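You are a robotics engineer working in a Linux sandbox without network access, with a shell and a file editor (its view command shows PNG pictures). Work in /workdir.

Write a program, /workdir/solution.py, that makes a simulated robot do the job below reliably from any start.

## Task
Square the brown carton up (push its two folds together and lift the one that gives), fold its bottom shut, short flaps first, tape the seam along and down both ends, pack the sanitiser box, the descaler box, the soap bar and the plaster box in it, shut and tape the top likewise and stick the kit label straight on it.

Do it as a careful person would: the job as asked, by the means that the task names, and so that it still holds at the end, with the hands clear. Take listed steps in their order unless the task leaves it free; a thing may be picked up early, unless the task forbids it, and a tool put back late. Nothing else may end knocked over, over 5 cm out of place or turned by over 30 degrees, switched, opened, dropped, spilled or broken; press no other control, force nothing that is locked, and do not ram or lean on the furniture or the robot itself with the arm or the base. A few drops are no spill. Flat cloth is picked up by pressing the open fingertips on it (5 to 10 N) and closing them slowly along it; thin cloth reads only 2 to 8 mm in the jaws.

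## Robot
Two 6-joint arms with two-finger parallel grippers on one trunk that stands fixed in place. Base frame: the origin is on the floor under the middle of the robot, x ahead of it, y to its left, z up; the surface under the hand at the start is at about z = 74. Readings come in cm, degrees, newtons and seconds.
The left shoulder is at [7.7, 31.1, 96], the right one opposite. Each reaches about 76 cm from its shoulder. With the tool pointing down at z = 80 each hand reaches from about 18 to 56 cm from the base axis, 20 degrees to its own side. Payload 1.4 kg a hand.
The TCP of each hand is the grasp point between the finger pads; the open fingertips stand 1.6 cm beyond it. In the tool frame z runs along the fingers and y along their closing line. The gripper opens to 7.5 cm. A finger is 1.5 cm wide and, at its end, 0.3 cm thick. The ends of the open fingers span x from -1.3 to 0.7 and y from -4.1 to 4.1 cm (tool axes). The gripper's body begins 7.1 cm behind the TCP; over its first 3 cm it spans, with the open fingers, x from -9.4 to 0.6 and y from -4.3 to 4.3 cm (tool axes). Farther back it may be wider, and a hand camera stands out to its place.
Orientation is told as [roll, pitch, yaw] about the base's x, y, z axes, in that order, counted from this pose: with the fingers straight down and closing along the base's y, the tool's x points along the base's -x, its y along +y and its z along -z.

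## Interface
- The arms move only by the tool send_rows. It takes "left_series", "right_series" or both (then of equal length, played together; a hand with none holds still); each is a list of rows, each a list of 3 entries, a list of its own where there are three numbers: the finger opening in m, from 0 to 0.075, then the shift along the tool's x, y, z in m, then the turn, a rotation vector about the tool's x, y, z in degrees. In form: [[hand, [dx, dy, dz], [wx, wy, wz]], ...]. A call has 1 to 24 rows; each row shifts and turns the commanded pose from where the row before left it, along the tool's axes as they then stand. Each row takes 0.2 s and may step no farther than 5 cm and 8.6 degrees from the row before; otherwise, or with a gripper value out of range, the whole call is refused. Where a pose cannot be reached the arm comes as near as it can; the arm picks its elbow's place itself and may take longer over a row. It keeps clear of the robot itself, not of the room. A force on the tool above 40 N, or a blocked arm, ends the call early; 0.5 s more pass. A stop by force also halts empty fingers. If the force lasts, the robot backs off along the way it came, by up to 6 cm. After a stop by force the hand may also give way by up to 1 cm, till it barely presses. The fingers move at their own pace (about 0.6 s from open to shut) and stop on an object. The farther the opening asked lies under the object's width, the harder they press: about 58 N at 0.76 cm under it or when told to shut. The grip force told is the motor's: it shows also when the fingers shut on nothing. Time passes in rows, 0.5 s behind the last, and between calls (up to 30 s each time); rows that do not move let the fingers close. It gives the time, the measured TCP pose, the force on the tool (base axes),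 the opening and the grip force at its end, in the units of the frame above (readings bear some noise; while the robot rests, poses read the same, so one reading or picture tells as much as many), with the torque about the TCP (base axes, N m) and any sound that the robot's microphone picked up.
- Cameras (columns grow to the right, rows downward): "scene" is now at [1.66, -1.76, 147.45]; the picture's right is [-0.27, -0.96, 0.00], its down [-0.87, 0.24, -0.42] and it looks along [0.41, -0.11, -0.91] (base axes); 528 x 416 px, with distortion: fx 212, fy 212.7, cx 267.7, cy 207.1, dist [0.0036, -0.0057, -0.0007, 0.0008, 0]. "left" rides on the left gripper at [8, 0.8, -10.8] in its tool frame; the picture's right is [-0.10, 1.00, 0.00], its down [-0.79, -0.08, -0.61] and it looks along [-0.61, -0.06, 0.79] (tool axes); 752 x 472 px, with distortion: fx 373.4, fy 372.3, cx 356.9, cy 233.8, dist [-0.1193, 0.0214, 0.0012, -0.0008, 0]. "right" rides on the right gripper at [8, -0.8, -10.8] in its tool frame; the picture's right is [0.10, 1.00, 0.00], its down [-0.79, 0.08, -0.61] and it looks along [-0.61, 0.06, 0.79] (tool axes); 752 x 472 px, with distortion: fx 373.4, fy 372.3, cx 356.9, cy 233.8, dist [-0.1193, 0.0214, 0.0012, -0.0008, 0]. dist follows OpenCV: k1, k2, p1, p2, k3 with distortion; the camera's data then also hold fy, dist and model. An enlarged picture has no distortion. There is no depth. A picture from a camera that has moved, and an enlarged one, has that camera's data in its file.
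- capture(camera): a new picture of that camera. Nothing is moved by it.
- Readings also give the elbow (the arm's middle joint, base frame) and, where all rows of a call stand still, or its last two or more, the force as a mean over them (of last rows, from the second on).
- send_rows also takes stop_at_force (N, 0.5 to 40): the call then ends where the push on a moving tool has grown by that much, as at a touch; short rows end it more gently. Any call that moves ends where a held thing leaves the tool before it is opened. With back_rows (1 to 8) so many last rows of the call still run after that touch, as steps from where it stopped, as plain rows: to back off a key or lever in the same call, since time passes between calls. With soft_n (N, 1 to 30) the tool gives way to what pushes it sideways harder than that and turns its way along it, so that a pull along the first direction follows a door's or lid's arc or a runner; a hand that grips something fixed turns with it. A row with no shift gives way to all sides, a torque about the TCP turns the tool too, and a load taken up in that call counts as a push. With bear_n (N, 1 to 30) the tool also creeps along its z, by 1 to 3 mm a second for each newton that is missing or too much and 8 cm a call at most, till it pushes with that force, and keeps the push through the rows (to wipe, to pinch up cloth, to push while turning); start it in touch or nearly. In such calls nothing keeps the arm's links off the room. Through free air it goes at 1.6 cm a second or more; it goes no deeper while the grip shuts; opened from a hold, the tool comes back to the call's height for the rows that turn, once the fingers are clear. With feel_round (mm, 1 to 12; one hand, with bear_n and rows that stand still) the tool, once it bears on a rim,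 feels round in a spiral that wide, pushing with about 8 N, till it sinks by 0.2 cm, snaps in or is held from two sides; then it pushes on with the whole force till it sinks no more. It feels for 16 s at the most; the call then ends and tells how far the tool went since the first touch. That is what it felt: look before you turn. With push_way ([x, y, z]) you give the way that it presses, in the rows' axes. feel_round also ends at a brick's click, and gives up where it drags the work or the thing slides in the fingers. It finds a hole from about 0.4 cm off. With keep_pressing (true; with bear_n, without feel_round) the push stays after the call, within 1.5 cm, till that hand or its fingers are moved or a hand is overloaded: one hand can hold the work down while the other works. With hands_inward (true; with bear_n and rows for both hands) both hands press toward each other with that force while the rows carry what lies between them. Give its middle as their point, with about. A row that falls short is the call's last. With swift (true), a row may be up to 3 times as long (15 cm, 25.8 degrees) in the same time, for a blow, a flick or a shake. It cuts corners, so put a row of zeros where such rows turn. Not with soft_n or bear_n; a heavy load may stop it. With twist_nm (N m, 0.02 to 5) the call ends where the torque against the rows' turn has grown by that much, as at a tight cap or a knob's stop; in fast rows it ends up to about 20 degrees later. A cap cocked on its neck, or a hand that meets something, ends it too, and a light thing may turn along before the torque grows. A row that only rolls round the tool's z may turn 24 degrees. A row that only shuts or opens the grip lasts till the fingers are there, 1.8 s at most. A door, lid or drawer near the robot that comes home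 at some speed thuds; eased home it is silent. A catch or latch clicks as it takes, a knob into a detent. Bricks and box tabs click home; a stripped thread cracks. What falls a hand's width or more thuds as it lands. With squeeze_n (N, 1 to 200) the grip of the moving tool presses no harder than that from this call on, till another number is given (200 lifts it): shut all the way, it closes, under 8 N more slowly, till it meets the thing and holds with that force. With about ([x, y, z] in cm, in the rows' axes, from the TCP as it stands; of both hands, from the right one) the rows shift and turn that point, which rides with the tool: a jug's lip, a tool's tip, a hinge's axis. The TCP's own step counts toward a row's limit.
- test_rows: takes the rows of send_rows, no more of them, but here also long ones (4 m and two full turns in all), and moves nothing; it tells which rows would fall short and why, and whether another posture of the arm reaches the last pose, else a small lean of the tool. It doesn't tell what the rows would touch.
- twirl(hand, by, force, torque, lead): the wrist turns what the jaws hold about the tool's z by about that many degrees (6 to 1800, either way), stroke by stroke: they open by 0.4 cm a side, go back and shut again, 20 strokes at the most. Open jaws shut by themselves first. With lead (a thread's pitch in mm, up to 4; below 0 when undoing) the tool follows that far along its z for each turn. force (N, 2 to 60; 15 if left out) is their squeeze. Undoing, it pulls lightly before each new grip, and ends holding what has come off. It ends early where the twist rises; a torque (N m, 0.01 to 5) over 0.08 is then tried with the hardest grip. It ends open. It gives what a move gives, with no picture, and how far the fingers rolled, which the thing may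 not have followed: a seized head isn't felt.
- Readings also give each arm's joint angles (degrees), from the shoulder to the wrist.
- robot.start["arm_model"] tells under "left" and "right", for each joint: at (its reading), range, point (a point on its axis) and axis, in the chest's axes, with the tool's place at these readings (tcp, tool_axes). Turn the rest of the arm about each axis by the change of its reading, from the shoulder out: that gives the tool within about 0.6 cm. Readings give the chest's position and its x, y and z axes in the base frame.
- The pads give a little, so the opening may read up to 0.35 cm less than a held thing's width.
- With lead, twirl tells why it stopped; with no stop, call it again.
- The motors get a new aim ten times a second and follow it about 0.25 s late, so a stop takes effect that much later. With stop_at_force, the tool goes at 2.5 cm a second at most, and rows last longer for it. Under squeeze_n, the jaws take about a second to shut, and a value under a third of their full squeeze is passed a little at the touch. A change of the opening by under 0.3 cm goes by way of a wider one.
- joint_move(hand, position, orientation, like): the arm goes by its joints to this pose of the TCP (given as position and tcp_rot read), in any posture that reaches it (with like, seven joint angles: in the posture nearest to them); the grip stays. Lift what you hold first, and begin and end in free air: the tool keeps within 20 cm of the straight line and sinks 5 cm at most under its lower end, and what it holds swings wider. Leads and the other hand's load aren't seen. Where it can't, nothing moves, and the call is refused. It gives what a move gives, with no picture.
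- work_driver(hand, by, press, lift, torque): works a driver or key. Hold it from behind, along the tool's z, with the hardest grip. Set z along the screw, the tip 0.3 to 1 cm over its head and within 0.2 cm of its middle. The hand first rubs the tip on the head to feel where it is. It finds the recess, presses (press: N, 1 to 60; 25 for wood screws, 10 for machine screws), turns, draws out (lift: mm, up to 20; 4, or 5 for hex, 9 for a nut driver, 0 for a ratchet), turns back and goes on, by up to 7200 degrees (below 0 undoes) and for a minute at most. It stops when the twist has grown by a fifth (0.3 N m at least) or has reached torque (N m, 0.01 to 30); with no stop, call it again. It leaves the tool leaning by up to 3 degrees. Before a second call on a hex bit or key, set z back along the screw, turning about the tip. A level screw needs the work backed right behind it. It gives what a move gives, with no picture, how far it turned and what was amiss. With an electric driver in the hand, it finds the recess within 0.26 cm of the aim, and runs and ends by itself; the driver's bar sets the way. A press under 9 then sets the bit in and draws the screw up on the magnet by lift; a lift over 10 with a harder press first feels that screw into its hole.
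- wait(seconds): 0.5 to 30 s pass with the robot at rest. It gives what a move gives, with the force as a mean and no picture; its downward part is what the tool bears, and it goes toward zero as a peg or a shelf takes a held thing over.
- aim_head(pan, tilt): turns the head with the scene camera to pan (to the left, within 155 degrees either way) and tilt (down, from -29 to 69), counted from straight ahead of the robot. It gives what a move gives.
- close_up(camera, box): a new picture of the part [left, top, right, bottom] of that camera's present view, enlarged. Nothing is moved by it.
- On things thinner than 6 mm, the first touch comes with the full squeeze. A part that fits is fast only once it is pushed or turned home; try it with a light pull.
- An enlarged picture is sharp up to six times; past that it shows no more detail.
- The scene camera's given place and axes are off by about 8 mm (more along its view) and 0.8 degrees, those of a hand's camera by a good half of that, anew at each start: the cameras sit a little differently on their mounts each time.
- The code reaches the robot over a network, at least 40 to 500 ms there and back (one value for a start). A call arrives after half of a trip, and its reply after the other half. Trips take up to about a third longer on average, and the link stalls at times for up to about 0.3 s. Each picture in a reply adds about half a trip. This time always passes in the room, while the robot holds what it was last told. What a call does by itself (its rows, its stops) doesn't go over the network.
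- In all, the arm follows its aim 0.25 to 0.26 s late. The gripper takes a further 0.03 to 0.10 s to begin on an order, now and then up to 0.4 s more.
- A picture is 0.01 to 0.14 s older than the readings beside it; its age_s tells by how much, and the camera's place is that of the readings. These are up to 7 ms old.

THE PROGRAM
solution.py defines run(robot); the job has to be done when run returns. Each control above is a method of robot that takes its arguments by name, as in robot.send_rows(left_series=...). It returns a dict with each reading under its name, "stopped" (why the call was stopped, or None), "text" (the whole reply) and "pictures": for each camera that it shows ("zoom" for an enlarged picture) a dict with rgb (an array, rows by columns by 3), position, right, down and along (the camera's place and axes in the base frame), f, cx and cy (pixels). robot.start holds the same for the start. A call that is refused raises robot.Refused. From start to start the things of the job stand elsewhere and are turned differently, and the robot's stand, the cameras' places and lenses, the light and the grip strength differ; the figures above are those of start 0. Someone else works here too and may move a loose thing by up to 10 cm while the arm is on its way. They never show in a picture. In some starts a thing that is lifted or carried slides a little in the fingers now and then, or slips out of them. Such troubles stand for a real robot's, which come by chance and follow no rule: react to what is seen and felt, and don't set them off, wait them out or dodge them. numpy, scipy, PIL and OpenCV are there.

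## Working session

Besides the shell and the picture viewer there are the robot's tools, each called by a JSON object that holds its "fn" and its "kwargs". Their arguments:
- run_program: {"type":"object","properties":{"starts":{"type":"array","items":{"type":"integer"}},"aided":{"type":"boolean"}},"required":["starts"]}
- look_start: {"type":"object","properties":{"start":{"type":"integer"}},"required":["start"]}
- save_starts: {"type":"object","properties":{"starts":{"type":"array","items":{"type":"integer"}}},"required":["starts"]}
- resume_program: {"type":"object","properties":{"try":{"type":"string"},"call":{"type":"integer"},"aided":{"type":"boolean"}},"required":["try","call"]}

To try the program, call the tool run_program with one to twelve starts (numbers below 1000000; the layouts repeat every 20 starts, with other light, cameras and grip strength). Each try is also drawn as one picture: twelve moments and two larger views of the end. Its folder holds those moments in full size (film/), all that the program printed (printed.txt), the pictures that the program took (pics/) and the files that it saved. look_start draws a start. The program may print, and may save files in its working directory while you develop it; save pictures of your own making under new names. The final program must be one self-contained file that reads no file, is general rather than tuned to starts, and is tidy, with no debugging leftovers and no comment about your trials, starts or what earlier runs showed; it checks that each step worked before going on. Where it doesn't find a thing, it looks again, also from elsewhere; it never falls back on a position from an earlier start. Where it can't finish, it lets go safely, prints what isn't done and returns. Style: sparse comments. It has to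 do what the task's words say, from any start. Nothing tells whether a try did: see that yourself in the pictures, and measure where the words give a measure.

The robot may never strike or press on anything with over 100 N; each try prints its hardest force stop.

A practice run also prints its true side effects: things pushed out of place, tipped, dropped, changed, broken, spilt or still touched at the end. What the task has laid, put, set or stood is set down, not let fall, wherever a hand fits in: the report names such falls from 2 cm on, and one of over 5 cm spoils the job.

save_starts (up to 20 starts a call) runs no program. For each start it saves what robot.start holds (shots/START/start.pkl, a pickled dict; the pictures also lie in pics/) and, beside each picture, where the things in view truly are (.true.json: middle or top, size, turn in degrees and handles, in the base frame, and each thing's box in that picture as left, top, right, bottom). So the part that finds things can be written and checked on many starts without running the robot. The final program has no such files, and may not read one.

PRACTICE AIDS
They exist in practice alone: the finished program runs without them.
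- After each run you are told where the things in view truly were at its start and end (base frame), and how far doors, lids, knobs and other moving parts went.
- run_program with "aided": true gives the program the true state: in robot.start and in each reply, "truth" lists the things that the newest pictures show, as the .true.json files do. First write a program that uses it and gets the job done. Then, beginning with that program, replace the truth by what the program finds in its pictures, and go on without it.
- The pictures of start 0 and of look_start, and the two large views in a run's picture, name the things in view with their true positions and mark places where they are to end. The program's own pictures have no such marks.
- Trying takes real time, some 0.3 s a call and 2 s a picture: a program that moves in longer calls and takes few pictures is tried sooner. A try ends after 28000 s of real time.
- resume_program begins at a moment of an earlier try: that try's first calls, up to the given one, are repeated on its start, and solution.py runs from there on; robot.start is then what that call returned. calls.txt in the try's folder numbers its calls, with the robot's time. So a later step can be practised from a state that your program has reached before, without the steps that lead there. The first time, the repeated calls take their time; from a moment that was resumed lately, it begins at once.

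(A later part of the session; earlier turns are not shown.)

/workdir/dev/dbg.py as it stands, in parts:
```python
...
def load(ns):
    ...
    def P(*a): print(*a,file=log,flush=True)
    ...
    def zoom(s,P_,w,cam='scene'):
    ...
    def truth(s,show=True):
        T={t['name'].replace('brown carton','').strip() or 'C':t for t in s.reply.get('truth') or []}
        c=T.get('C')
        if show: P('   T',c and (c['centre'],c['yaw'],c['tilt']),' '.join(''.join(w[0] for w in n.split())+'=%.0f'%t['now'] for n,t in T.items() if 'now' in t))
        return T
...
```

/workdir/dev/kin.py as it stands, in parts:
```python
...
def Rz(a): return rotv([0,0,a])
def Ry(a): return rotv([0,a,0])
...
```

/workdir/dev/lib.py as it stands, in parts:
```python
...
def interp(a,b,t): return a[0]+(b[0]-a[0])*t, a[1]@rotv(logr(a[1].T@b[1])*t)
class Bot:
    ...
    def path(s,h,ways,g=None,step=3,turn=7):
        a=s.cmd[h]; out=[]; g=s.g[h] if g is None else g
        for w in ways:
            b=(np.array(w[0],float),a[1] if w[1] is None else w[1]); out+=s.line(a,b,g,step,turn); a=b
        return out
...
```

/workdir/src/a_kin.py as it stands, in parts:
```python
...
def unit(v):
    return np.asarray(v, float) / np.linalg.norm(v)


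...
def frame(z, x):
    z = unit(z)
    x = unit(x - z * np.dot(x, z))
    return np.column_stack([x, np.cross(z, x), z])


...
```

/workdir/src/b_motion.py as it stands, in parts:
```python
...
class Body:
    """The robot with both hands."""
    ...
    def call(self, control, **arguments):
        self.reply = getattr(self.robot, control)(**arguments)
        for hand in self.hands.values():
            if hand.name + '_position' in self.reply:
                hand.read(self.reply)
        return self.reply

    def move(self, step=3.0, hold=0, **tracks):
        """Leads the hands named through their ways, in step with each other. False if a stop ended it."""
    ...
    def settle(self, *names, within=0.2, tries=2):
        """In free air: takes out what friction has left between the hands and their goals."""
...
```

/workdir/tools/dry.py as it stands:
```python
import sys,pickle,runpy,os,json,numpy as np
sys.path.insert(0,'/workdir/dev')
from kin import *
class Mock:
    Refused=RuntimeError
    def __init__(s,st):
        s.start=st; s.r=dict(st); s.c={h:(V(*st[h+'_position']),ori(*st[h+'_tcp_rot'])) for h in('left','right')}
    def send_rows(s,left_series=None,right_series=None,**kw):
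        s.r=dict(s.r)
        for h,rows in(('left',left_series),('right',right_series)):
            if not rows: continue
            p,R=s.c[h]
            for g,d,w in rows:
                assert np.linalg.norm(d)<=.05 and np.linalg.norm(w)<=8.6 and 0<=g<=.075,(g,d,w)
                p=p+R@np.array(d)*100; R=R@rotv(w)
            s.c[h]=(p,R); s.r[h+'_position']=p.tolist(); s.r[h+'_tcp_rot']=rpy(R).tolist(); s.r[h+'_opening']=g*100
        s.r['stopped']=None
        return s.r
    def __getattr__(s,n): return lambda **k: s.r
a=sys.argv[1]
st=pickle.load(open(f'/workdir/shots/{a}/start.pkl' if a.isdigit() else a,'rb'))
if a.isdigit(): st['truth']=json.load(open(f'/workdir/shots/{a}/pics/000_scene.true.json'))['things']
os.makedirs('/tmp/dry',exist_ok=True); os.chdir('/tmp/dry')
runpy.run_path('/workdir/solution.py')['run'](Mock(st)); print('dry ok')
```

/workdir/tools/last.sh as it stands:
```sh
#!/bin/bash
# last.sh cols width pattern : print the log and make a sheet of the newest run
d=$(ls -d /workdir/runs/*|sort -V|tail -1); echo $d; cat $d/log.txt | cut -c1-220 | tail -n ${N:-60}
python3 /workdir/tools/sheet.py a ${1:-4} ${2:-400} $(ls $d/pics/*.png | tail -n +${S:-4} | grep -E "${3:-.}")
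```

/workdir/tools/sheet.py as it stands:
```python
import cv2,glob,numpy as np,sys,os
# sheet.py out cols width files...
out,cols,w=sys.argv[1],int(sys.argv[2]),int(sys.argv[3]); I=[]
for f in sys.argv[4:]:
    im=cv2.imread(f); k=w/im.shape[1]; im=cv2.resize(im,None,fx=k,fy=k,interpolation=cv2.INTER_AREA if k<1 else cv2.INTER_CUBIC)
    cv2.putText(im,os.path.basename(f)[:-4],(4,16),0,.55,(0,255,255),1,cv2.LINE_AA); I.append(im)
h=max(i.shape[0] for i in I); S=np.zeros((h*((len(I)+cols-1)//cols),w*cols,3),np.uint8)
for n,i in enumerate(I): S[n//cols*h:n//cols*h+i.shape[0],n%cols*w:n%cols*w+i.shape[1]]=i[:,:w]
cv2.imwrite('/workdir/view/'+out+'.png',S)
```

{"fn": "run_program", "kwargs": {"starts": [2], "aided": true}}

```text
start 2: the program crashed; ended at 54 s after 36 calls; force stops 1, the hardest at 40 N; side effects: none; picture: runs/027_start2/film.png
truly, at the start (base frame, cm): brown carton middle [46.9, -7.4, 74.2], turned -81.0 degrees; sanitiser box middle [36.3, 16.4, 76.6], turned 75.0 degrees; brown carton inside top [42.5, -8.2, 81.3], turned -81.0 degrees; descaler box middle [38.9, 28.1, 76.3], turned 80.0 degrees; soap bar middle [44.5, 14.5, 76.1], turned 75.0 degrees; plaster box middle [47.1, 26.3, 76.2], turned 80.0 degrees; kit label middle [57.5, 16.2, 81.5], turned -77.0 degrees; brown carton left bottom flap middle [38.2, -5.8, 74.8], turned to 0.0 degrees (shut 90.0, open 0.0); brown carton front bottom flap middle [38.4, -8.9, 74.2], turned to 0.0 degrees (shut 90.0, open 0.0); brown carton left wall middle [46.4, -4.5, 74.8], turned to 2.0 degrees (shut 90.0, open 0.0); brown carton back bottom flap middle [40.7, -22.7, 75.1], turned to 0.0 degrees (shut 90.0, open 0.0); brown carton back wall middle [49.2, -21.2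, 75.1], turned to 178.0 degrees (shut 90.0, open 0.0); brown carton left top flap middle [54.5, -3.1, 74.8], turned to 0.0 degrees (shut 90.0, open 0.0); stores board middle [41.7, 21.3, 74.4], turned 77.0 degrees; brown carton front top flap middle [55.4, -6.0, 74.2], turned to 0.0 degrees (shut 90.0, open 0.0); brown carton back top flap middle [57.7, -19.8, 75.1], turned to 0.0 degrees (shut 90.0, open 0.0)
truly, at the end (base frame, cm): brown carton middle [54.3, -15.2, 74.2], turned -86.0 degrees; sanitiser box middle [36.3, 16.4, 76.6], turned 75.0 degrees; brown carton inside top [49.8, -15.5, 81.3], turned -86.0 degrees; descaler box middle [38.9, 28.1, 76.3], turned 80.0 degrees; soap bar middle [44.9, 13.4, 76.1], turned 77.0 degrees; plaster box middle [47.1, 26.3, 76.2], turned 80.0 degrees; kit label middle [57.5, 16.2, 81.5], turned -77.0 degrees; brown carton front bottom flap middle [45.6, -15.8, 74.2], turned to 0.4 degrees (shut 90.0, open 0.0); brown carton back bottom flap middle [46.7, -29.6, 76.9], turned to -7.4 degrees (shut 90.0, open 0.0); brown carton left bottom flap middle [45.8, -12.7, 75.5], turned to 0.3 degrees (shut 90.0, open 0.0); brown carton right bottom flap middle [47.2, -32.7, 75.2], turned to 1.1 degrees (shut 90.0, open 0.0); brown carton back wall middle [55.2, -29.0, 76.4], turned to 172.5 degrees (shut 90.0, open 0.0); brown carton left wall middle [54.0, -12.1, 75.5], turned to 7.5 degrees (shut 90.0, open 0.0); brown carton right wall middle [55.5, -32.1, 75.1], turned to 7.5 degrees (shut 90.0, open 0.0); brown carton front top flap middle [62.9, -14.6, 74.2], turned to 0.6 degrees (shut 90.0, open 0.0); brown carton left top flap middle [62.3, -11.5, 75.5], turned to -0.0 degrees (shut 90.0, open 0.0)
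truly, parts that move: brown carton left bottom flap turns from 90 (shut) to 0 (open) degrees: 0 at the start, 0 to 0.3 on the way, 0.3 at the end; brown carton front bottom flap turns from 90 (shut) to 0 (open) degrees: 0 at the start, 0 to 0.4 on the way, 0.4 at the end; brown carton left wall turns from 90 (shut) to 0 (open) degrees: 2 at the start, 2 to 30.2 on the way, 7.5 at the end; brown carton back bottom flap turns from 90 (shut) to 0 (open) degrees: 0 at the start, -74.3 to 0 on the way, -7.4 at the end; brown carton back wall turns from 90 (shut) to 0 (open) degrees: 178 at the start, 149.8 to 178 on the way, 172.5 at the end; brown carton left top flap turns from 90 (shut) to 0 (open) degrees: 0 at the start, 0 to 0 on the way, -0 at the end; brown carton front top flap turns from 90 (shut) to 0 (open) degrees: 0 at the start, 0 to 0.6 on the way, 0.6 at the end; brown carton back top flap turns from 90 (shut) to 0 (open) degrees: 0 at the start, -0.4 to 0 on the way, -0.4 at the end
Traceback (most recent call last):
  File "solution.py", line 40, in run
    b.move(right=Pn(0,-(F@e)*e),left=tip(at2(20-20*cos(th)+np.interp(th,[0,60],[.6,0]),-3,20*sin(th)-np.interp(th,[0,60],[.4,1.5])),RA,F),step=.8); b.truth()
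    ~~~~~~^^^^^^^^^^^^^^^^^^^^^^^^^^^^^^^^^^^^^^^^^^^^^^^^^^^^^^^^^^^^^^^^^^^^^^^^^^^^^^^^^^^^^^^^^^^^^^^^^^^^^^^^^^^^^^^^^^^^^^^^^^^^^^^^^^^^^^^^
  File "/workdir/src/b_motion.py", line 85, in move
    return self.play({name: self.hands[name].commands(ways + ways[-1:] * hold) for name, ways in dense.items()},
                            ~~~~~~~~~~~~~~~~~~~~~~~~~^^^^^^^^^^^^^^^^^^^^^^^^^
  File "/workdir/src/b_motion.py", line 39, in commands
    raise Trouble(f'the {self.name} hand cannot reach {way.p.round()}')
<run_path>.Trouble: the left hand cannot reach [ 48. -23.  93.]
```

```bash
cd /workdir; N=70 tools/last.sh 4 400 zoom | cut -c1-130
```

```text
/workdir/runs/027_start2
   T ([46.9, -7.4, 74.2], -81.0, 0) lbf=0 fbf=0 lw=2 bbf=0 bw=178 ltf=0 ftf=0 btf=0
   T ([47.2, -7.6, 74.2], -79.0, 0) bbf=-74 lw=2 fbf=0 lbf=0 ftf=0 ltf=0 bw=178 btf=0
L 27.4 [ 47.9 -10.7  76.3] err [-0.4  1.   0.1] [3. 1. 1.] F [-4.  3. 20.] o 0.0  
R 27.4 [ 40.1 -21.1  75.6] err [-0.6  0.  -0.3] [-0.  1.  0.] F [-6. -1. 22.] o 0.0  
   T ([47.6, -7.7, 74.2], -78.0, 0) bbf=-37 lw=2 fbf=0 lbf=0 ftf=0 ltf=0 bw=178 btf=0
L 31.3 [41.6  6.  79.9] err [-0.5  0.4 -0.9] [1. 1. 0.] F [ 2.  0. -1.] o 0.0  
   T ([47.6, -7.7, 74.5], -78.0, 2) bbf=-37 rbf=-0 bw=178 fbf=0 lw=2 lbf=0 ltf=0 ftf=0
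L 32.4 [41.6  6.  79.9] err [-0.1 -0.1  0.2] [-1.  0.  0.] F [ 2.  0. -1.] o 0.0  
L 33.4 [41.6  6.  79.9] err [-0.1 -0.1  0.2] [-1.  0.  0.] F [ 1. -0. -1.] o 0.0  
L 35.1 [41.8  4.4 75.1] err [ 0.5 -0.1  0.7] [-0. -1. -0.] F [-1.  1.  2.] o 0.0  
   T ([47.7, -7.7, 74.5], -78.0, 2) bbf=-37 rbf=-0 lw=2 bw=178 lbf=0 fbf=0 ltf=0 ftf=0
L 37.0 [42.4  1.9 75.1] err [0.6 0.6 0.7] [-0. -1.  1.] F [-3.  8.  5.] o 0.0  
R 37.0 [ 40.1 -21.1  75.6] err [-0.6  0.2 -0.3] [1. 1. 1.] F [-5. -4. 20.] o 0.0  
   T ([48.1, -8.0, 74.4], -79.0, 2) bbf=-36 rbf=-0 lw=2 lbf=0 bw=178 fbf=0 ltf=0 ftf=0
R 37.9 [ 40.1 -21.1  75.6] err [-0.6  0.2 -0.2] [1. 1. 1.] F [-5. -5. 20.] o 0.0  
L 37.9 [42.4  1.8 75.9] err [0.7 0.5 0.1] [-0. -1.  1.] F [ 1.  8. -1.] o 0.0  
   T ([48.1, -8.0, 74.4], -80.0, 2) bbf=-36 rbf=-0 lw=2 lbf=0 bw=178 fbf=0 ltf=0 ftf=0
R 39.0 [ 40.1 -21.1  75.6] err [-0.6  0.2 -0.2] [1. 1. 1.] F [-5. -4. 19.] o 0.0  
L 39.0 [42.4  1.7 77.2] err [ 0.4  0.5 -0.7] [ 1. -0.  2.] F [ 1.  4. -3.] o 0.0  
   T ([48.1, -8.0, 74.6], -80.0, 3) bbf=-36 rbf=-0 lw=3 lbf=0 bw=177 fbf=0 ltf=0 ftf=0
R 40.2 [ 40.1 -21.1  75.6] err [-0.6  0.2 -0.2] [1. 1. 1.] F [-6. -4. 19.] o 0.0  
L 40.2 [42.5  1.4 79.1] err [ 0.3  0.6 -0.8] [1. 0. 1.] F [ 1.  6. -3.] o 0.0  
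   T ([48.2, -8.1, 75.5], -80.0, 8) bbf=-36 rbf=-0 lw=8 lbf=0 bw=172 fbf=0 ltf=0 ftf=0
R 41.4 [ 40.1 -21.1  75.6] err [-0.6  0.2 -0.2] [1. 1. 1.] F [-6. -5. 20.] o 0.0  
L 41.4 [42.6  0.9 81. ] err [ 0.3  0.8 -0.6] [1. 0. 1.] F [ 0.  6. -2.] o 0.0  
   T ([48.2, -8.3, 76.6], -80.0, 14) bbf=-36 rbf=-0 lw=14 lbf=0 fbf=0 bw=166 ltf=0 ftf=0 btf=0
R 43.0 [ 40.1 -21.1  75.6] err [-0.6  0.2 -0.2] [1. 1. 1.] F [-6. -6. 21.] o 0.0  
L 43.0 [42.9 -0.5 84. ] err [ 0.   1.7 -2.4] [4. 2. 2.] F [ 1.  8. -6.] o 0.0  
   T ([48.2, -8.4, 77.1], -80.0, 17) bbf=-36 rbf=-0 lw=17 lbf=0 fbf=0 bw=163 ltf=0 ftf=0 btf=0
R 45.2 [ 40.1 -21.1  75.6] err [-0.4  0.1 -0.2] [2. 1. 0.] F [-7. -6. 18.] o 0.0  
L 45.2 [43.5 -3.4 87.9] err [-0.2  4.2 -5.6] [10.  4.  5.] F [ 2. 11. -8.] o 0.0  
   T ([48.7, -8.6, 77.3], -80.0, 18) bbf=-34 rbf=-0 lw=17 lbf=0 fbf=0 bw=163 ltf=0 ftf=0 btf=0
R 47.2 [ 40.1 -21.1  75.6] err [ 0.2 -0.7 -0.3] [ 2.  1. -3.] F [-3. -7. 13.] o 0.0  
L 47.2 [44.3 -7.3 90.8] err [ 1.7  5.2 -4.7] [12.  2.  7.] F [ 0. 14.  1.] o 0.0  
   T ([51.2, -10.8, 79.3], -84.0, 30) bbf=-2 rbf=-3 lw=30 lbf=0 fbf=0 bw=150 ltf=0 ftf=0 btf=-0
R 49.1 [ 40.1 -21.1  75.6] err [ 0.7 -0.9 -0.2] [ 0. -1. -2.] F [1. 0. 0.] o 0.0 stopped in row 6 (right hand): the force on the t
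L 49.1 [ 45.3 -12.1  92.8] err [ 2.1  6.  -3.4] [7. 1. 7.] F [ 2.  2. -2.] o 0.0 stopped in row 6 (right hand): the force on the t
   T ([54.3, -15.2, 74.2], -86.0, 0) fbf=0 bbf=-7 lbf=0 rbf=1 bw=172 lw=8 rw=8 ltf=-0 ftf=1
R 52.7 [ 40.1 -21.1  75.6] err [ 0.  -0.7 -0.5] [-1. -0. -2.] F [ 5. -4.  8.] o 0.0  
L 52.7 [ 46.4 -17.1  93.4] err [-0.5 -0.2 -0.5] [ 1. -0. -1.] F [-4.  3. -0.] o 0.0  
   T ([54.3, -15.2, 74.2], -86.0, 0) fbf=0 bbf=-7 lbf=0 rbf=1 bw=172 lw=8 rw=8 ftf=1 btf=-0
R 54.3 [ 40.1 -21.1  75.6] err [ 0.  -0.7 -0.5] [-1. -0. -2.] F [ 4. -5.  6.] o 0.0  
L 54.3 [ 47.1 -20.5  93.1] err [-0.5  0.2 -1. ] [ 1. -0. -0.] F [-3.  4. -1.] o 0.0  
   T ([54.3, -15.2, 74.2], -86.0, 0) fbf=0 bbf=-7 lbf=0 rbf=1 bw=172 lw=8 rw=8 ftf=1 ltf=-0
```

View /workdir/view/a.png

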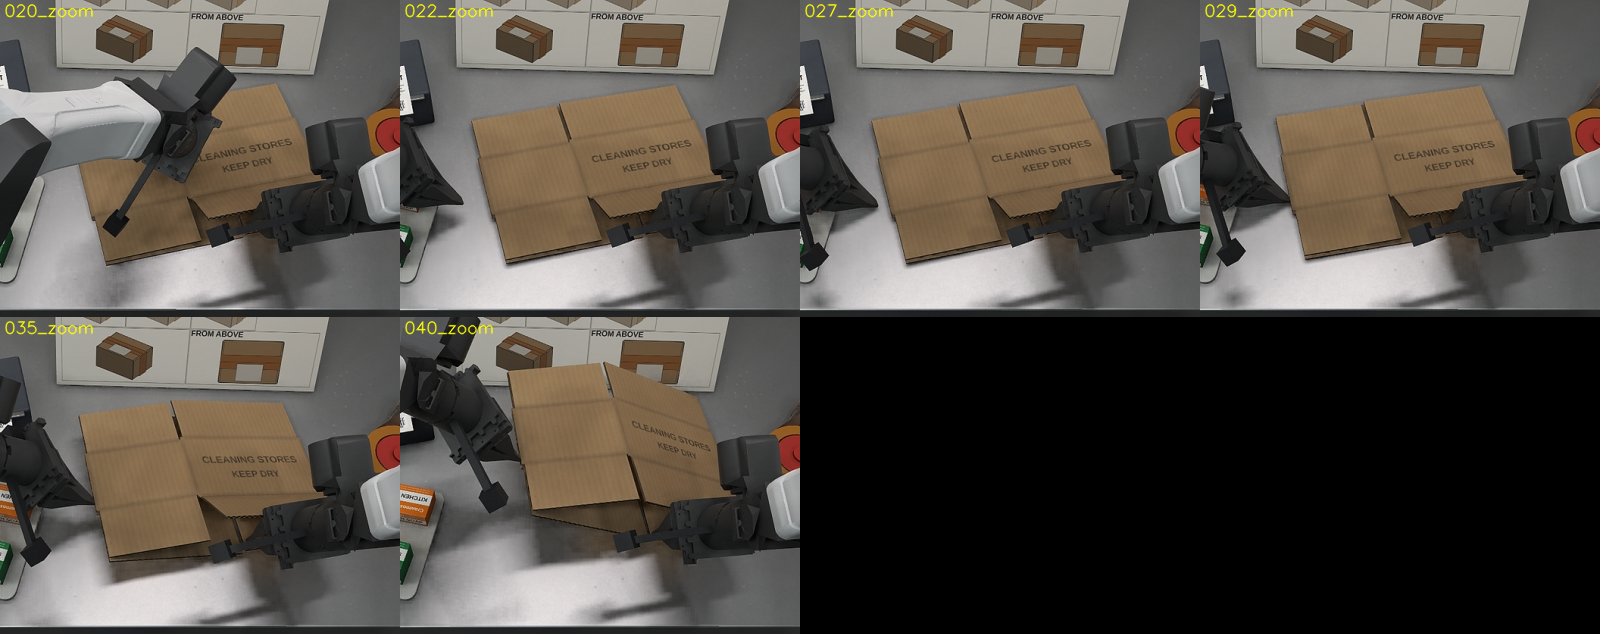

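```bash
cd /workdir
cat > solution.py <<'EOF'
import sys
sys.path.insert(0,'/workdir/dev')
import dbg; dbg.load(globals())
def tip(p,R,F=ZERO,g=None,off=ZERO): return Way(vec(*p)-R@(1.4*Z+off),R,vec(*F),np.cross(R@(1.4*Z+off),F),g)
def run(robot):
    global VERBOSE
    VERBOSE=False
    b=Body(robot)
    def fr():
        c=b.truth()['C']; S=Rz(c['yaw'])@X; A=Rz(90)@S; O=vec(*c['centre'][:2],74)-10*S
        return S,A,(lambda s,a,z=0: O+s*S+a*A+z*Z)
    S,A,at=fr()
    Zm=lambda: b.zoom(at(17,0,5),75)
    RL=Rz(-35)@Ry(-35)@DOWN
    RR=lambda l: frame(A*sin(l)-Z*cos(l),-S)
    d=unit(at(18,1)-at(22,-12))
    H=lambda f: tip(at(14,1,1.2),RL,-13*Z-.7*f*d)
    b.move(left=[tip(at(-5,0,18),RL,g=0),tip(at(14,1,5),RL)],right=[tip(at(24,-8,18),Rz(-45)@Ry(-15)@DOWN,g=0),tip(at(22,-13.7,4),RR(0),g=0)],hold=2)
    b.settle(LEFT,RIGHT)
    b.move(left=H(0),right=tip(at(22,-13.7,0),RR(0),(0,0,-1)),step=1)
    b.move(left=[H(0),H(3)],right=[tip(at(22,-12.3),RR(0),-Z),tip(at(22,-12.2),RR(0),3*d-Z)],step=.5)
    b.move(left=H(8),right=[tip(at(22,-12.2,0),RR(25),8*d)],step=1)
    for a in (8,16,25,35,45,55,65,80):
        f=np.interp(a,[0,35,65],[8,8,4.5])
        b.move(left=H(f),right=tip(at(22,-5-7.2*cos(a),7.2*sin(a)),RR(25),f*d+Z*(5*min(1,a/16)-f*sin(a))/cos(min(a,65))),step=.5)
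    b.truth()
    Pn=lambda sh,F: tip(at(22.5-sh,-9.8,.35),RR(38),-15*Z+F+A)
    b.move(left=H(0),right=[tip(at(22,-11,4),RR(30)),tip(at(22.5,-9.8,.8),RR(38)),Pn(0,ZERO)],step=1); b.truth()
    dl=Rz(10)@S
    RA=frame(dl*sin(48)-Z*cos(48),Rz(-90)@dl)
    b.move(left=[tip(at(14,1,6),RL),tip(at(-3,-3,5),RA)]); S2,A2,at2=fr()
    b.settle(LEFT)
    b.move(left=tip(at2(-2,-4,.2),RA),step=1)
    e=unit(b.right.p-at2(0,-4)-Z*(b.right.p[2]-74))
    b.move(left=tip(at2(.6,-4,.2),RA,3*e),right=Pn(0,-3*e),step=.5)
    VERBOSE=True
    def lift(th,k=3):
        rad=np.interp(th,[0,30,70],[4,3,0]); 
        t=e*sin(th)+Z*cos(th); r=e*cos(th)-Z*sin(th); F=rad*r+k*min(1,th/16)*t
        b.move(right=Pn(0,-(F@e)*e),left=tip(at2(20-20*cos(th)+np.interp(th,[0,60],[.6,0]),-4,20*sin(th)-np.interp(th,[0,60],[.4,1.5])),RA,F),step=.8); b.truth()
    for th in (8,20,32,45): lift(th)
    Zm()
    lift(32,0); lift(18,0)
    b.move(left=tip(at2(-3,-4,5),RA),step=1)
    b.move(right=[tip(at(22.5,-10,.6),RR(38)),tip(at(22.5,-14,3),RR(30))],step=1); Zm()
    S,A,at=fr(); th0=b.truth(False)['left wall']['now']
    Lr=lambda l: frame(S*sin(l)-Z*cos(l),-S)
    Rr=lambda l: frame(-S*sin(l)-Z*cos(l),-S)
    Lr=lambda l: frame(S*sin(l)-Z*cos(l),-A)
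    P2=lambda th,r=14: at(20+r*cos(th),0,r*sin(th))
    b.move(left=tip(at(-2.5,0,3),Lr(25)),right=[tip(at(30,-15,12),RR(10)),tip(P2(th0)+2.5*S+8*Z,Rr(0),g=5)]); 
    b.move(left=tip(at(-.8,0,.1),Lr(25)),right=tip(P2(th0)+2.5*S-1.5*Z,Rr(0)),step=1); b.truth(); Zm()
    for th in (th0,th0+10,45,60,75,90,105,120):
        dg=unit(at(0,0)-P2(th)); f=np.interp(th,[th0,th0+10],[3,10])
        dg=dg if th<=90 else unit(dg-Z*(th-90)/40)
        b.move(left=tip(at(-.8,0,.1),Lr(np.interp(th,[60,110],[25,45])),f*S*max(0,-dg@S-.3*-dg@Z)),right=tip(P2(th)+.8*S*(th<100)-1.5*Z*(th<100)+(th>=100)*(P2(th,12.5)-P2(th)),Rr(max(0,th-90)*.6),f*dg),step=.7); b.truth()
        if th in(60,120): Zm()
    b.move(left=tip(at(-12,0,14),Lr(45)))
    for th in (135,150,160):
        b.move(right=tip(P2(th,12.5),Rr(18),12*unit(-Z-.3*S)),step=.7); b.truth()
    Zm()
    b.move(right=[tip(P2(th,12.5),Rr(18)) for th in (150,130,110,90,75)],step=1); b.truth()
    b.call('wait',seconds=3); b.truth(); Zm()
EOF
python3 tools/dry.py 2 2>&1 | tail -3
```

```text
dry ok
```

{"fn": "run_program", "kwargs": {"starts": [2], "aided": true}}

```text
start 2: the program ran to its end; ended at 90 s after 52 calls; force stops 0; side effects: none; picture: runs/028_start2/film.png
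truly, at the start (base frame, cm): brown carton middle [46.9, -7.4, 74.2], turned -81.0 degrees; sanitiser box middle [36.3, 16.4, 76.6], turned 75.0 degrees; brown carton inside top [42.5, -8.2, 81.3], turned -81.0 degrees; descaler box middle [38.9, 28.1, 76.3], turned 80.0 degrees; soap bar middle [44.5, 14.5, 76.1], turned 75.0 degrees; plaster box middle [47.1, 26.3, 76.2], turned 80.0 degrees; kit label middle [57.5, 16.2, 81.5], turned -77.0 degrees; brown carton left bottom flap middle [38.2, -5.8, 74.8], turned to 0.0 degrees (shut 90.0, open 0.0); brown carton front bottom flap middle [38.4, -8.9, 74.2], turned to 0.0 degrees (shut 90.0, open 0.0); brown carton left wall middle [46.4, -4.5, 74.8], turned to 2.0 degrees (shut 90.0, open 0.0); brown carton back bottom flap middle [40.7, -22.7, 75.1], turned to 0.0 degrees (shut 90.0, open 0.0); brown carton back wall middle [49.2, -21.2, 75.1], turned to 178.0 degrees (shut 90.0, open 0.0); brown carton left top flap middle [54.5, -3.1, 74.8], turned to 0.0 degrees (shut 90.0, open 0.0); stores board middle [41.7, 21.3, 74.4], turned 77.0 degrees; brown carton front top flap middle [55.4, -6.0, 74.2], turned to 0.0 degrees (shut 90.0, open 0.0); brown carton back top flap middle [57.7, -19.8, 75.1], turned to 0.0 degrees (shut 90.0, open 0.0)
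truly, at the end (base frame, cm): brown carton middle [46.9, -6.1, 74.2], turned -82.0 degrees; sanitiser box middle [36.3, 16.4, 76.6], turned 75.0 degrees; brown carton inside top [42.5, -6.7, 81.3], turned -82.0 degrees; descaler box middle [38.9, 28.1, 76.3], turned 80.0 degrees; soap bar middle [44.1, 15.2, 76.1], turned 75.0 degrees; plaster box middle [47.1, 26.3, 76.2], turned 80.0 degrees; kit label middle [57.5, 16.2, 81.5], turned -77.0 degrees; brown carton right wall middle [48.3, -16.0, 81.4], turned to 91.4 degrees (shut 90.0, open 0.0); brown carton right top flap middle [56.5, -14.8, 81.4], turned to 0.1 degrees (shut 90.0, open 0.0); brown carton right bottom flap middle [40.1, -17.2, 81.4], turned to -0.1 degrees (shut 90.0, open 0.0); brown carton left wall middle [45.4, 4.2, 81.4], turned to 91.4 degrees (shut 90.0, open 0.0); brown carton left bottom flap middle [37.3, 3.0, 81.4], turned to -0.0 degrees (shut 90.0, open 0.0); brown carton back wall middle [46.8, -5.7, 88.5], turned to 88.6 degrees (shut 90.0, open 0.0); stores board middle [41.7, 21.3, 74.4], turned 77.0 degrees; brown carton left top flap middle [53.6, 5.3, 81.4], turned to 1.3 degrees (shut 90.0, open 0.0); brown carton back top flap middle [55.4, -4.5, 88.6], turned to -1.2 degrees (shut 90.0, open 0.0)
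truly, parts that move: brown carton left bottom flap turns from 90 (shut) to 0 (open) degrees: 0 at the start, 0 to 0 on the way, -0 at the end; brown carton front bottom flap turns from 90 (shut) to 0 (open) degrees: 0 at the start, 0 to 1.4 on the way, 1.1 at the end; brown carton left wall turns from 90 (shut) to 0 (open) degrees: 2 at the start, 2 to 135.1 on the way, 91.4 at the end; brown carton back bottom flap turns from 90 (shut) to 0 (open) degrees: 0 at the start, -77.3 to 0.5 on the way, -35.8 at the end; brown carton back wall turns from 90 (shut) to 0 (open) degrees: 178 at the start, 45 to 178 on the way, 88.6 at the end; brown carton left top flap turns from 90 (shut) to 0 (open) degrees: 0 at the start, 0 to 3.4 on the way, 1.3 at the end; brown carton front top flap turns from 90 (shut) to 0 (open) degrees: 0 at the start, 0 to 0.4 on the way, 0.4 at the end; brown carton back top flap turns from 90 (shut) to 0 (open) degrees: 0 at the start, -4.1 to 0 on the way, -1.2 at the end
```

```bash
cd /workdir; N=80 tools/last.sh 4 400 zoom | sed -E 's/ (ltf|ftf|btf|bw|lbf|fbf)=-?[0-9]+//g; s/ o [0-9.]+ *$//' | cut -c1-130
```

```text
/workdir/runs/028_start2
   T ([46.9, -7.4, 74.2], -81.0, 0) lw=2 bbf=0
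   T ([47.2, -7.6, 74.2], -79.0, 0) bbf=-77 lw=2
   T ([47.2, -7.6, 74.2], -79.0, 0) lw=2 bbf=-37
   T ([47.2, -7.6, 74.2], -79.0, 0) bbf=-37 lw=2
R 38.5 [ 38.3 -21.4  75.5] err [-1.7 -0.  -0.7] [0. 2. 1.] F [-8. -6. 22.]
L 38.5 [41.2  1.7 77.2] err [-0.3 -1.3  0.8] [-2. -0. -2.] F [ 1.  2. -2.]
   T ([47.2, -7.7, 74.2], -79.0, 0) bbf=-37 lw=2
R 40.1 [ 38.3 -21.4  75.5] err [-1.7  0.  -0.7] [0. 2. 1.] F [-8. -5. 24.]
L 40.1 [41.3  0.9 81. ] err [ 0.  -1.6  1.4] [-3. -1. -2.] F [ 0. -0. -2.]
   T ([47.2, -7.7, 74.2], -79.0, 0) bbf=-37 lw=2
R 41.7 [ 38.3 -21.4  75.5] err [-1.7 -0.  -0.7] [0. 2. 1.] F [-8. -6. 24.]
L 41.7 [41.7 -0.8 84.5] err [-0.5 -1.5  1.1] [-4. -0. -3.] F [ 0. -0. -2.]
   T ([47.2, -7.7, 74.2], -79.0, 0) bbf=-37 lw=2
R 43.5 [ 38.3 -21.4  75.5] err [-1.7 -0.  -0.7] [0. 2. 1.] F [-8. -5. 22.]
L 43.5 [42.2 -3.5 87.9] err [-0.5 -1.4  0.8] [-3. -0. -2.] F [ 0.  0. -1.]
   T ([47.2, -7.7, 74.2], -79.0, 0) bbf=-37 lw=2
R 45.4 [ 38.3 -21.4  75.5] err [-1.7 -0.1 -0.7] [0. 2. 1.] F [-8. -4. 23.]
L 45.4 [41.7 -0.8 84.5] err [-1.2 -0.3 -0.6] [-0.  2. -1.] F [-0.  0.  1.]
   T ([47.2, -7.7, 74.2], -79.0, 0) bbf=-37 rbf=-0 lw=2
R 47.2 [ 38.3 -21.4  75.5] err [-1.7 -0.1 -0.7] [0. 2. 1.] F [-7. -7. 23.]
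L 47.2 [41.3  1.1 80.4] err [-1.2 -0.8  0.1] [-1.  1. -2.] F [-0.  0.  2.]
   T ([47.2, -7.7, 74.2], -79.0, 0) bbf=-37 rbf=-0 lw=2
L 48.8 [40.5  5.4 79.9] err [-0.2  0.1 -0.4] [0. 1. 0.] F [ 2. -0. -1.]
R 52.0 [ 34.3 -22.   78.2] err [-0.3 -0.   0.1] [ 1. -0.  0.] F [ 0.  0. -1.]
   T ([47.2, -7.7, 74.2], -79.0, 0) bbf=-37 rbf=-0 lw=2
L 54.9 [44.7  5.2 78.3] err [ 0.1 -0.1  0.3] [-0. -0. -0.] F [-1.  1.  1.]
R 54.9 [ 52.3 -33.7  83.9] err [ 0.6 -0.2  0.3] [-0. -2. -0.] F [-2. -0. -0.]
L 57.5 [45.   3.5 75.4] err [ 0.2 -0.   0.3] [ 0. -0.  0.] F [-3.  1.  1.]
R 57.5 [ 52.3 -33.7  74.4] err [-0.2  0.8  2.1] [1. 0. 0.] F [-3.  2.  9.]
   T ([47.2, -7.7, 74.2], -79.0, 0) lw=2 rbf=-0 bbf=-37
L 58.8 [45.   3.5 75.4] err [ 0.7 -0.6  0.5] [-1. -2.  0.] F [-3.  3.  0.]
R 58.8 [ 51.9 -32.   74.4] err [0.3 0.4 1.4] [ 1. -1.  0.] F [ 3. -3.  6.]
   T ([47.1, -7.7, 74.3], -79.0, 1) lw=2 rbf=-0 bbf=-37
L 60.6 [45.   3.5 75.4] err [ 0.7 -0.8  0.5] [-1. -2.  0.] F [-4. 10.  0.]
R 60.6 [ 51.9 -31.7  76.8] err [-0.1  0.4 -0.7] [ 1.  0. -0.] F [  3. -10.  -1.]
   T ([47.0, -7.7, 74.2], -79.0, 0) lw=2 rbf=-0 bbf=-37
L 63.6 [45.   3.5 75.4] err [ 0.7 -0.5  0.4] [-0. -1.  0.] F [-3. 10.  1.]
R 63.6 [ 51.1 -28.   83.8] err [ 0.3 -2.  -0.8] [-3. -1. -0.] F [  3. -13.   1.]
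   T ([47.0, -7.2, 76.2], -79.0, 12) lw=2 rbf=-0 bbf=-37
L 65.4 [45.   3.5 75.4] err [ 0.6 -0.4  0.4] [-0. -1.  0.] F [-1. 10.  3.]
R 65.4 [ 50.6 -25.2  86. ] err [ 0.8 -3.9 -0.6] [-7. -1. -0.] F [  3. -16.   4.]
   T ([46.9, -7.0, 76.9], -79.0, 16) lw=2 rbf=-0 bbf=-37
L 67.3 [45.   3.6 75.3] err [0.6 0.3 0.4] [ 0. -1.  1.] F [2. 8. 3.]
R 67.3 [ 50.  -21.9  87.4] err [ 1.  -5.8 -0.2] [-11.  -2.  -0.] F [  4. -20.   7.]
   T ([46.8, -6.1, 77.5], -79.0, 19) lw=2 rbf=-0 bbf=-37
L 69.1 [45.   3.7 75.2] err [0.5 0.8 0.4] [ 1. -0.  1.] F [ 0. 10.  6.]
R 69.1 [ 49.3 -18.3  87.9] err [-0.5  1.7  1.9] [ 2. -1.  1.] F [ 0. -1.  7.]
   T ([46.9, -6.3, 74.4], -79.0, 1) lw=90 rbf=-0 bbf=-36
L 71.1 [45.   3.8 75.1] err [ 0.2 -0.6  0.8] [-1. -1.  0.] F [ 0.  2. -0.]
R 71.1 [ 48.5 -14.6  87.5] err [-1.   2.3 -0.6] [4. 2. 1.] F [ 0. -0.  5.]
   T ([46.8, -10.1, 75.3], -80.0, 7) lw=134 rbf=-0 bbf=-36
L 73.1 [45.   3.9 75.1] err [ 0.  -0.2  0.3] [-0.  0.  1.] F [ 1. -0.  3.]
R 73.1 [ 48.  -11.8  86.2] err [-0.5  0.1  0.2] [-0.  1.  0.] F [-0. -6. 13.]
   T ([46.8, -10.0, 75.1], -80.0, 5) lw=135 rbf=-0 bbf=-36
L 75.0 [42.8 14.9 89. ] err [0.5 0.1 0. ] [ 0. -1.  1.] F [-0.  1.  0.]
R 76.5 [47.5 -9.3 84.2] err [-0.2  0.5  1. ] [4. 1. 0.] F [ 0. -5. 17.]
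   T ([46.8, -7.7, 74.2], -80.0, 0) rw=135 rtf=0 rbf=-0 lw=135 bbf=-36
R 78.2 [47.1 -7.3 81.6] err [-0.  -0.   3.4] [ 5.  1. -1.] F [  0. -10.  25.]
   T ([46.7, -6.3, 74.2], -81.0, 0) rw=135 rtf=0 rbf=-0 lw=135 bbf=-36
R 79.6 [46.9 -6.4 79.6] err [-0.1 -0.3  4.7] [ 6.  2. -1.] F [ -1. -15.  31.]
   T ([46.8, -5.6, 74.2], -81.0, 0) rw=135 rtf=0 rbf=-0 lw=135 bbf=-36
R 85.9 [ 49.8 -21.1  87.4] err [-0.2  0.   0.3] [ 0. -0. -0.] F [-4.  0. -0.]
   T ([46.9, -6.1, 74.2], -82.0, 0) rw=91 rtf=0 rbf=-0 lw=91
   T ([46.9, -6.1, 74.2], -82.0, 0) rw=91 rtf=0 rbf=-0 lw=91
```

View /workdir/view/a.png

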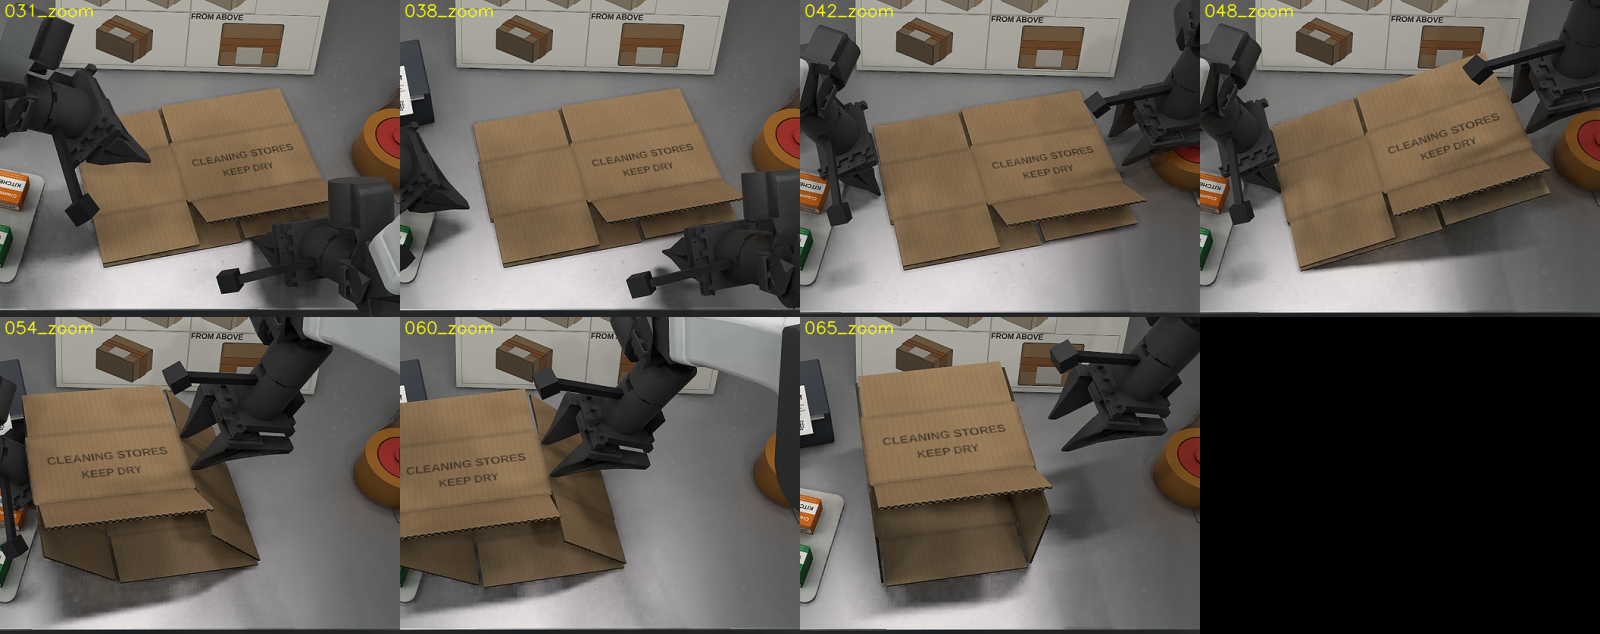

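```bash
cd /workdir
cat > solution.py <<'EOF'
import sys,os
sys.path.insert(0,'/workdir/dev')
import dbg; dbg.load(globals())
def tip(p,R,F=ZERO,g=None,off=ZERO): return Way(vec(*p)-R@(1.4*Z+off),R,vec(*F),np.cross(R@(1.4*Z+off),F),g)
def run(robot):
    global VERBOSE
    VERBOSE=False
    k=int(os.getcwd().split('start')[-1])//20
    ll,rl=[(25,0),(25,-15),(40,0),(25,20),(12,0)][k]
    b=Body(robot)
    c=b.truth()['C']; S=Rz(c['yaw'])@X; A=Rz(90)@S; O=vec(*c['centre'][:2],74)-10*S
    at=lambda s,a,z=0: O+s*S+a*A+z*Z
    Lr=lambda l: frame(S*sin(l)-Z*cos(l),-A)
    Rr=lambda l: frame(-S*sin(l)-Z*cos(l),-S)
    b.move(left=[tip(at(-4,0,14),Lr(ll),g=0),tip(at(-2.5,0,3),Lr(ll))],right=[tip(at(30,-5,18),Rz(-45)@DOWN,g=5),tip(at(36,0,6),Rr(rl))]); b.settle(LEFT,RIGHT)
    b.move(left=tip(at(-1.2,0,0),Lr(ll)),right=tip(at(35.6,0,0),Rr(rl)),step=1)
    def W(ph,f):
        d=S*cos(ph)+Z*sin(ph)
        return dict(left=tip(at(-.8,0,0),Lr(ll),min(f*cos(ph)*.7,10)*S-2*Z),right=tip(at(.8,0,0)+34*d-Z*min(1,ph/8),Rr(rl),-f*d))
    b.move(**W(0,3),step=.5); b.move(**W(0,8),step=1)
    for ph,f in ((8,8),(8,14),(8,20),(14,10),(20,10),(20,14),(20,18),(20,22),(25,12),(32,12),(32,17),(32,22)):
        ok=b.move(**W(ph,f),step=1); T=b.truth(False)
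        th=T.get('left wall',T.get('right wall'))['now']
        P(ll,rl,ph,f,'th',th,'tilt',T['C']['tilt'],'F',b.left.force.round(),b.right.force.round())
        if th>5 or not ok: break
EOF
python3 tools/dry.py 2 2>&1 | tail -1
```

```text
ValueError: invalid literal for int() with base 10: '/tmp/dry'
```

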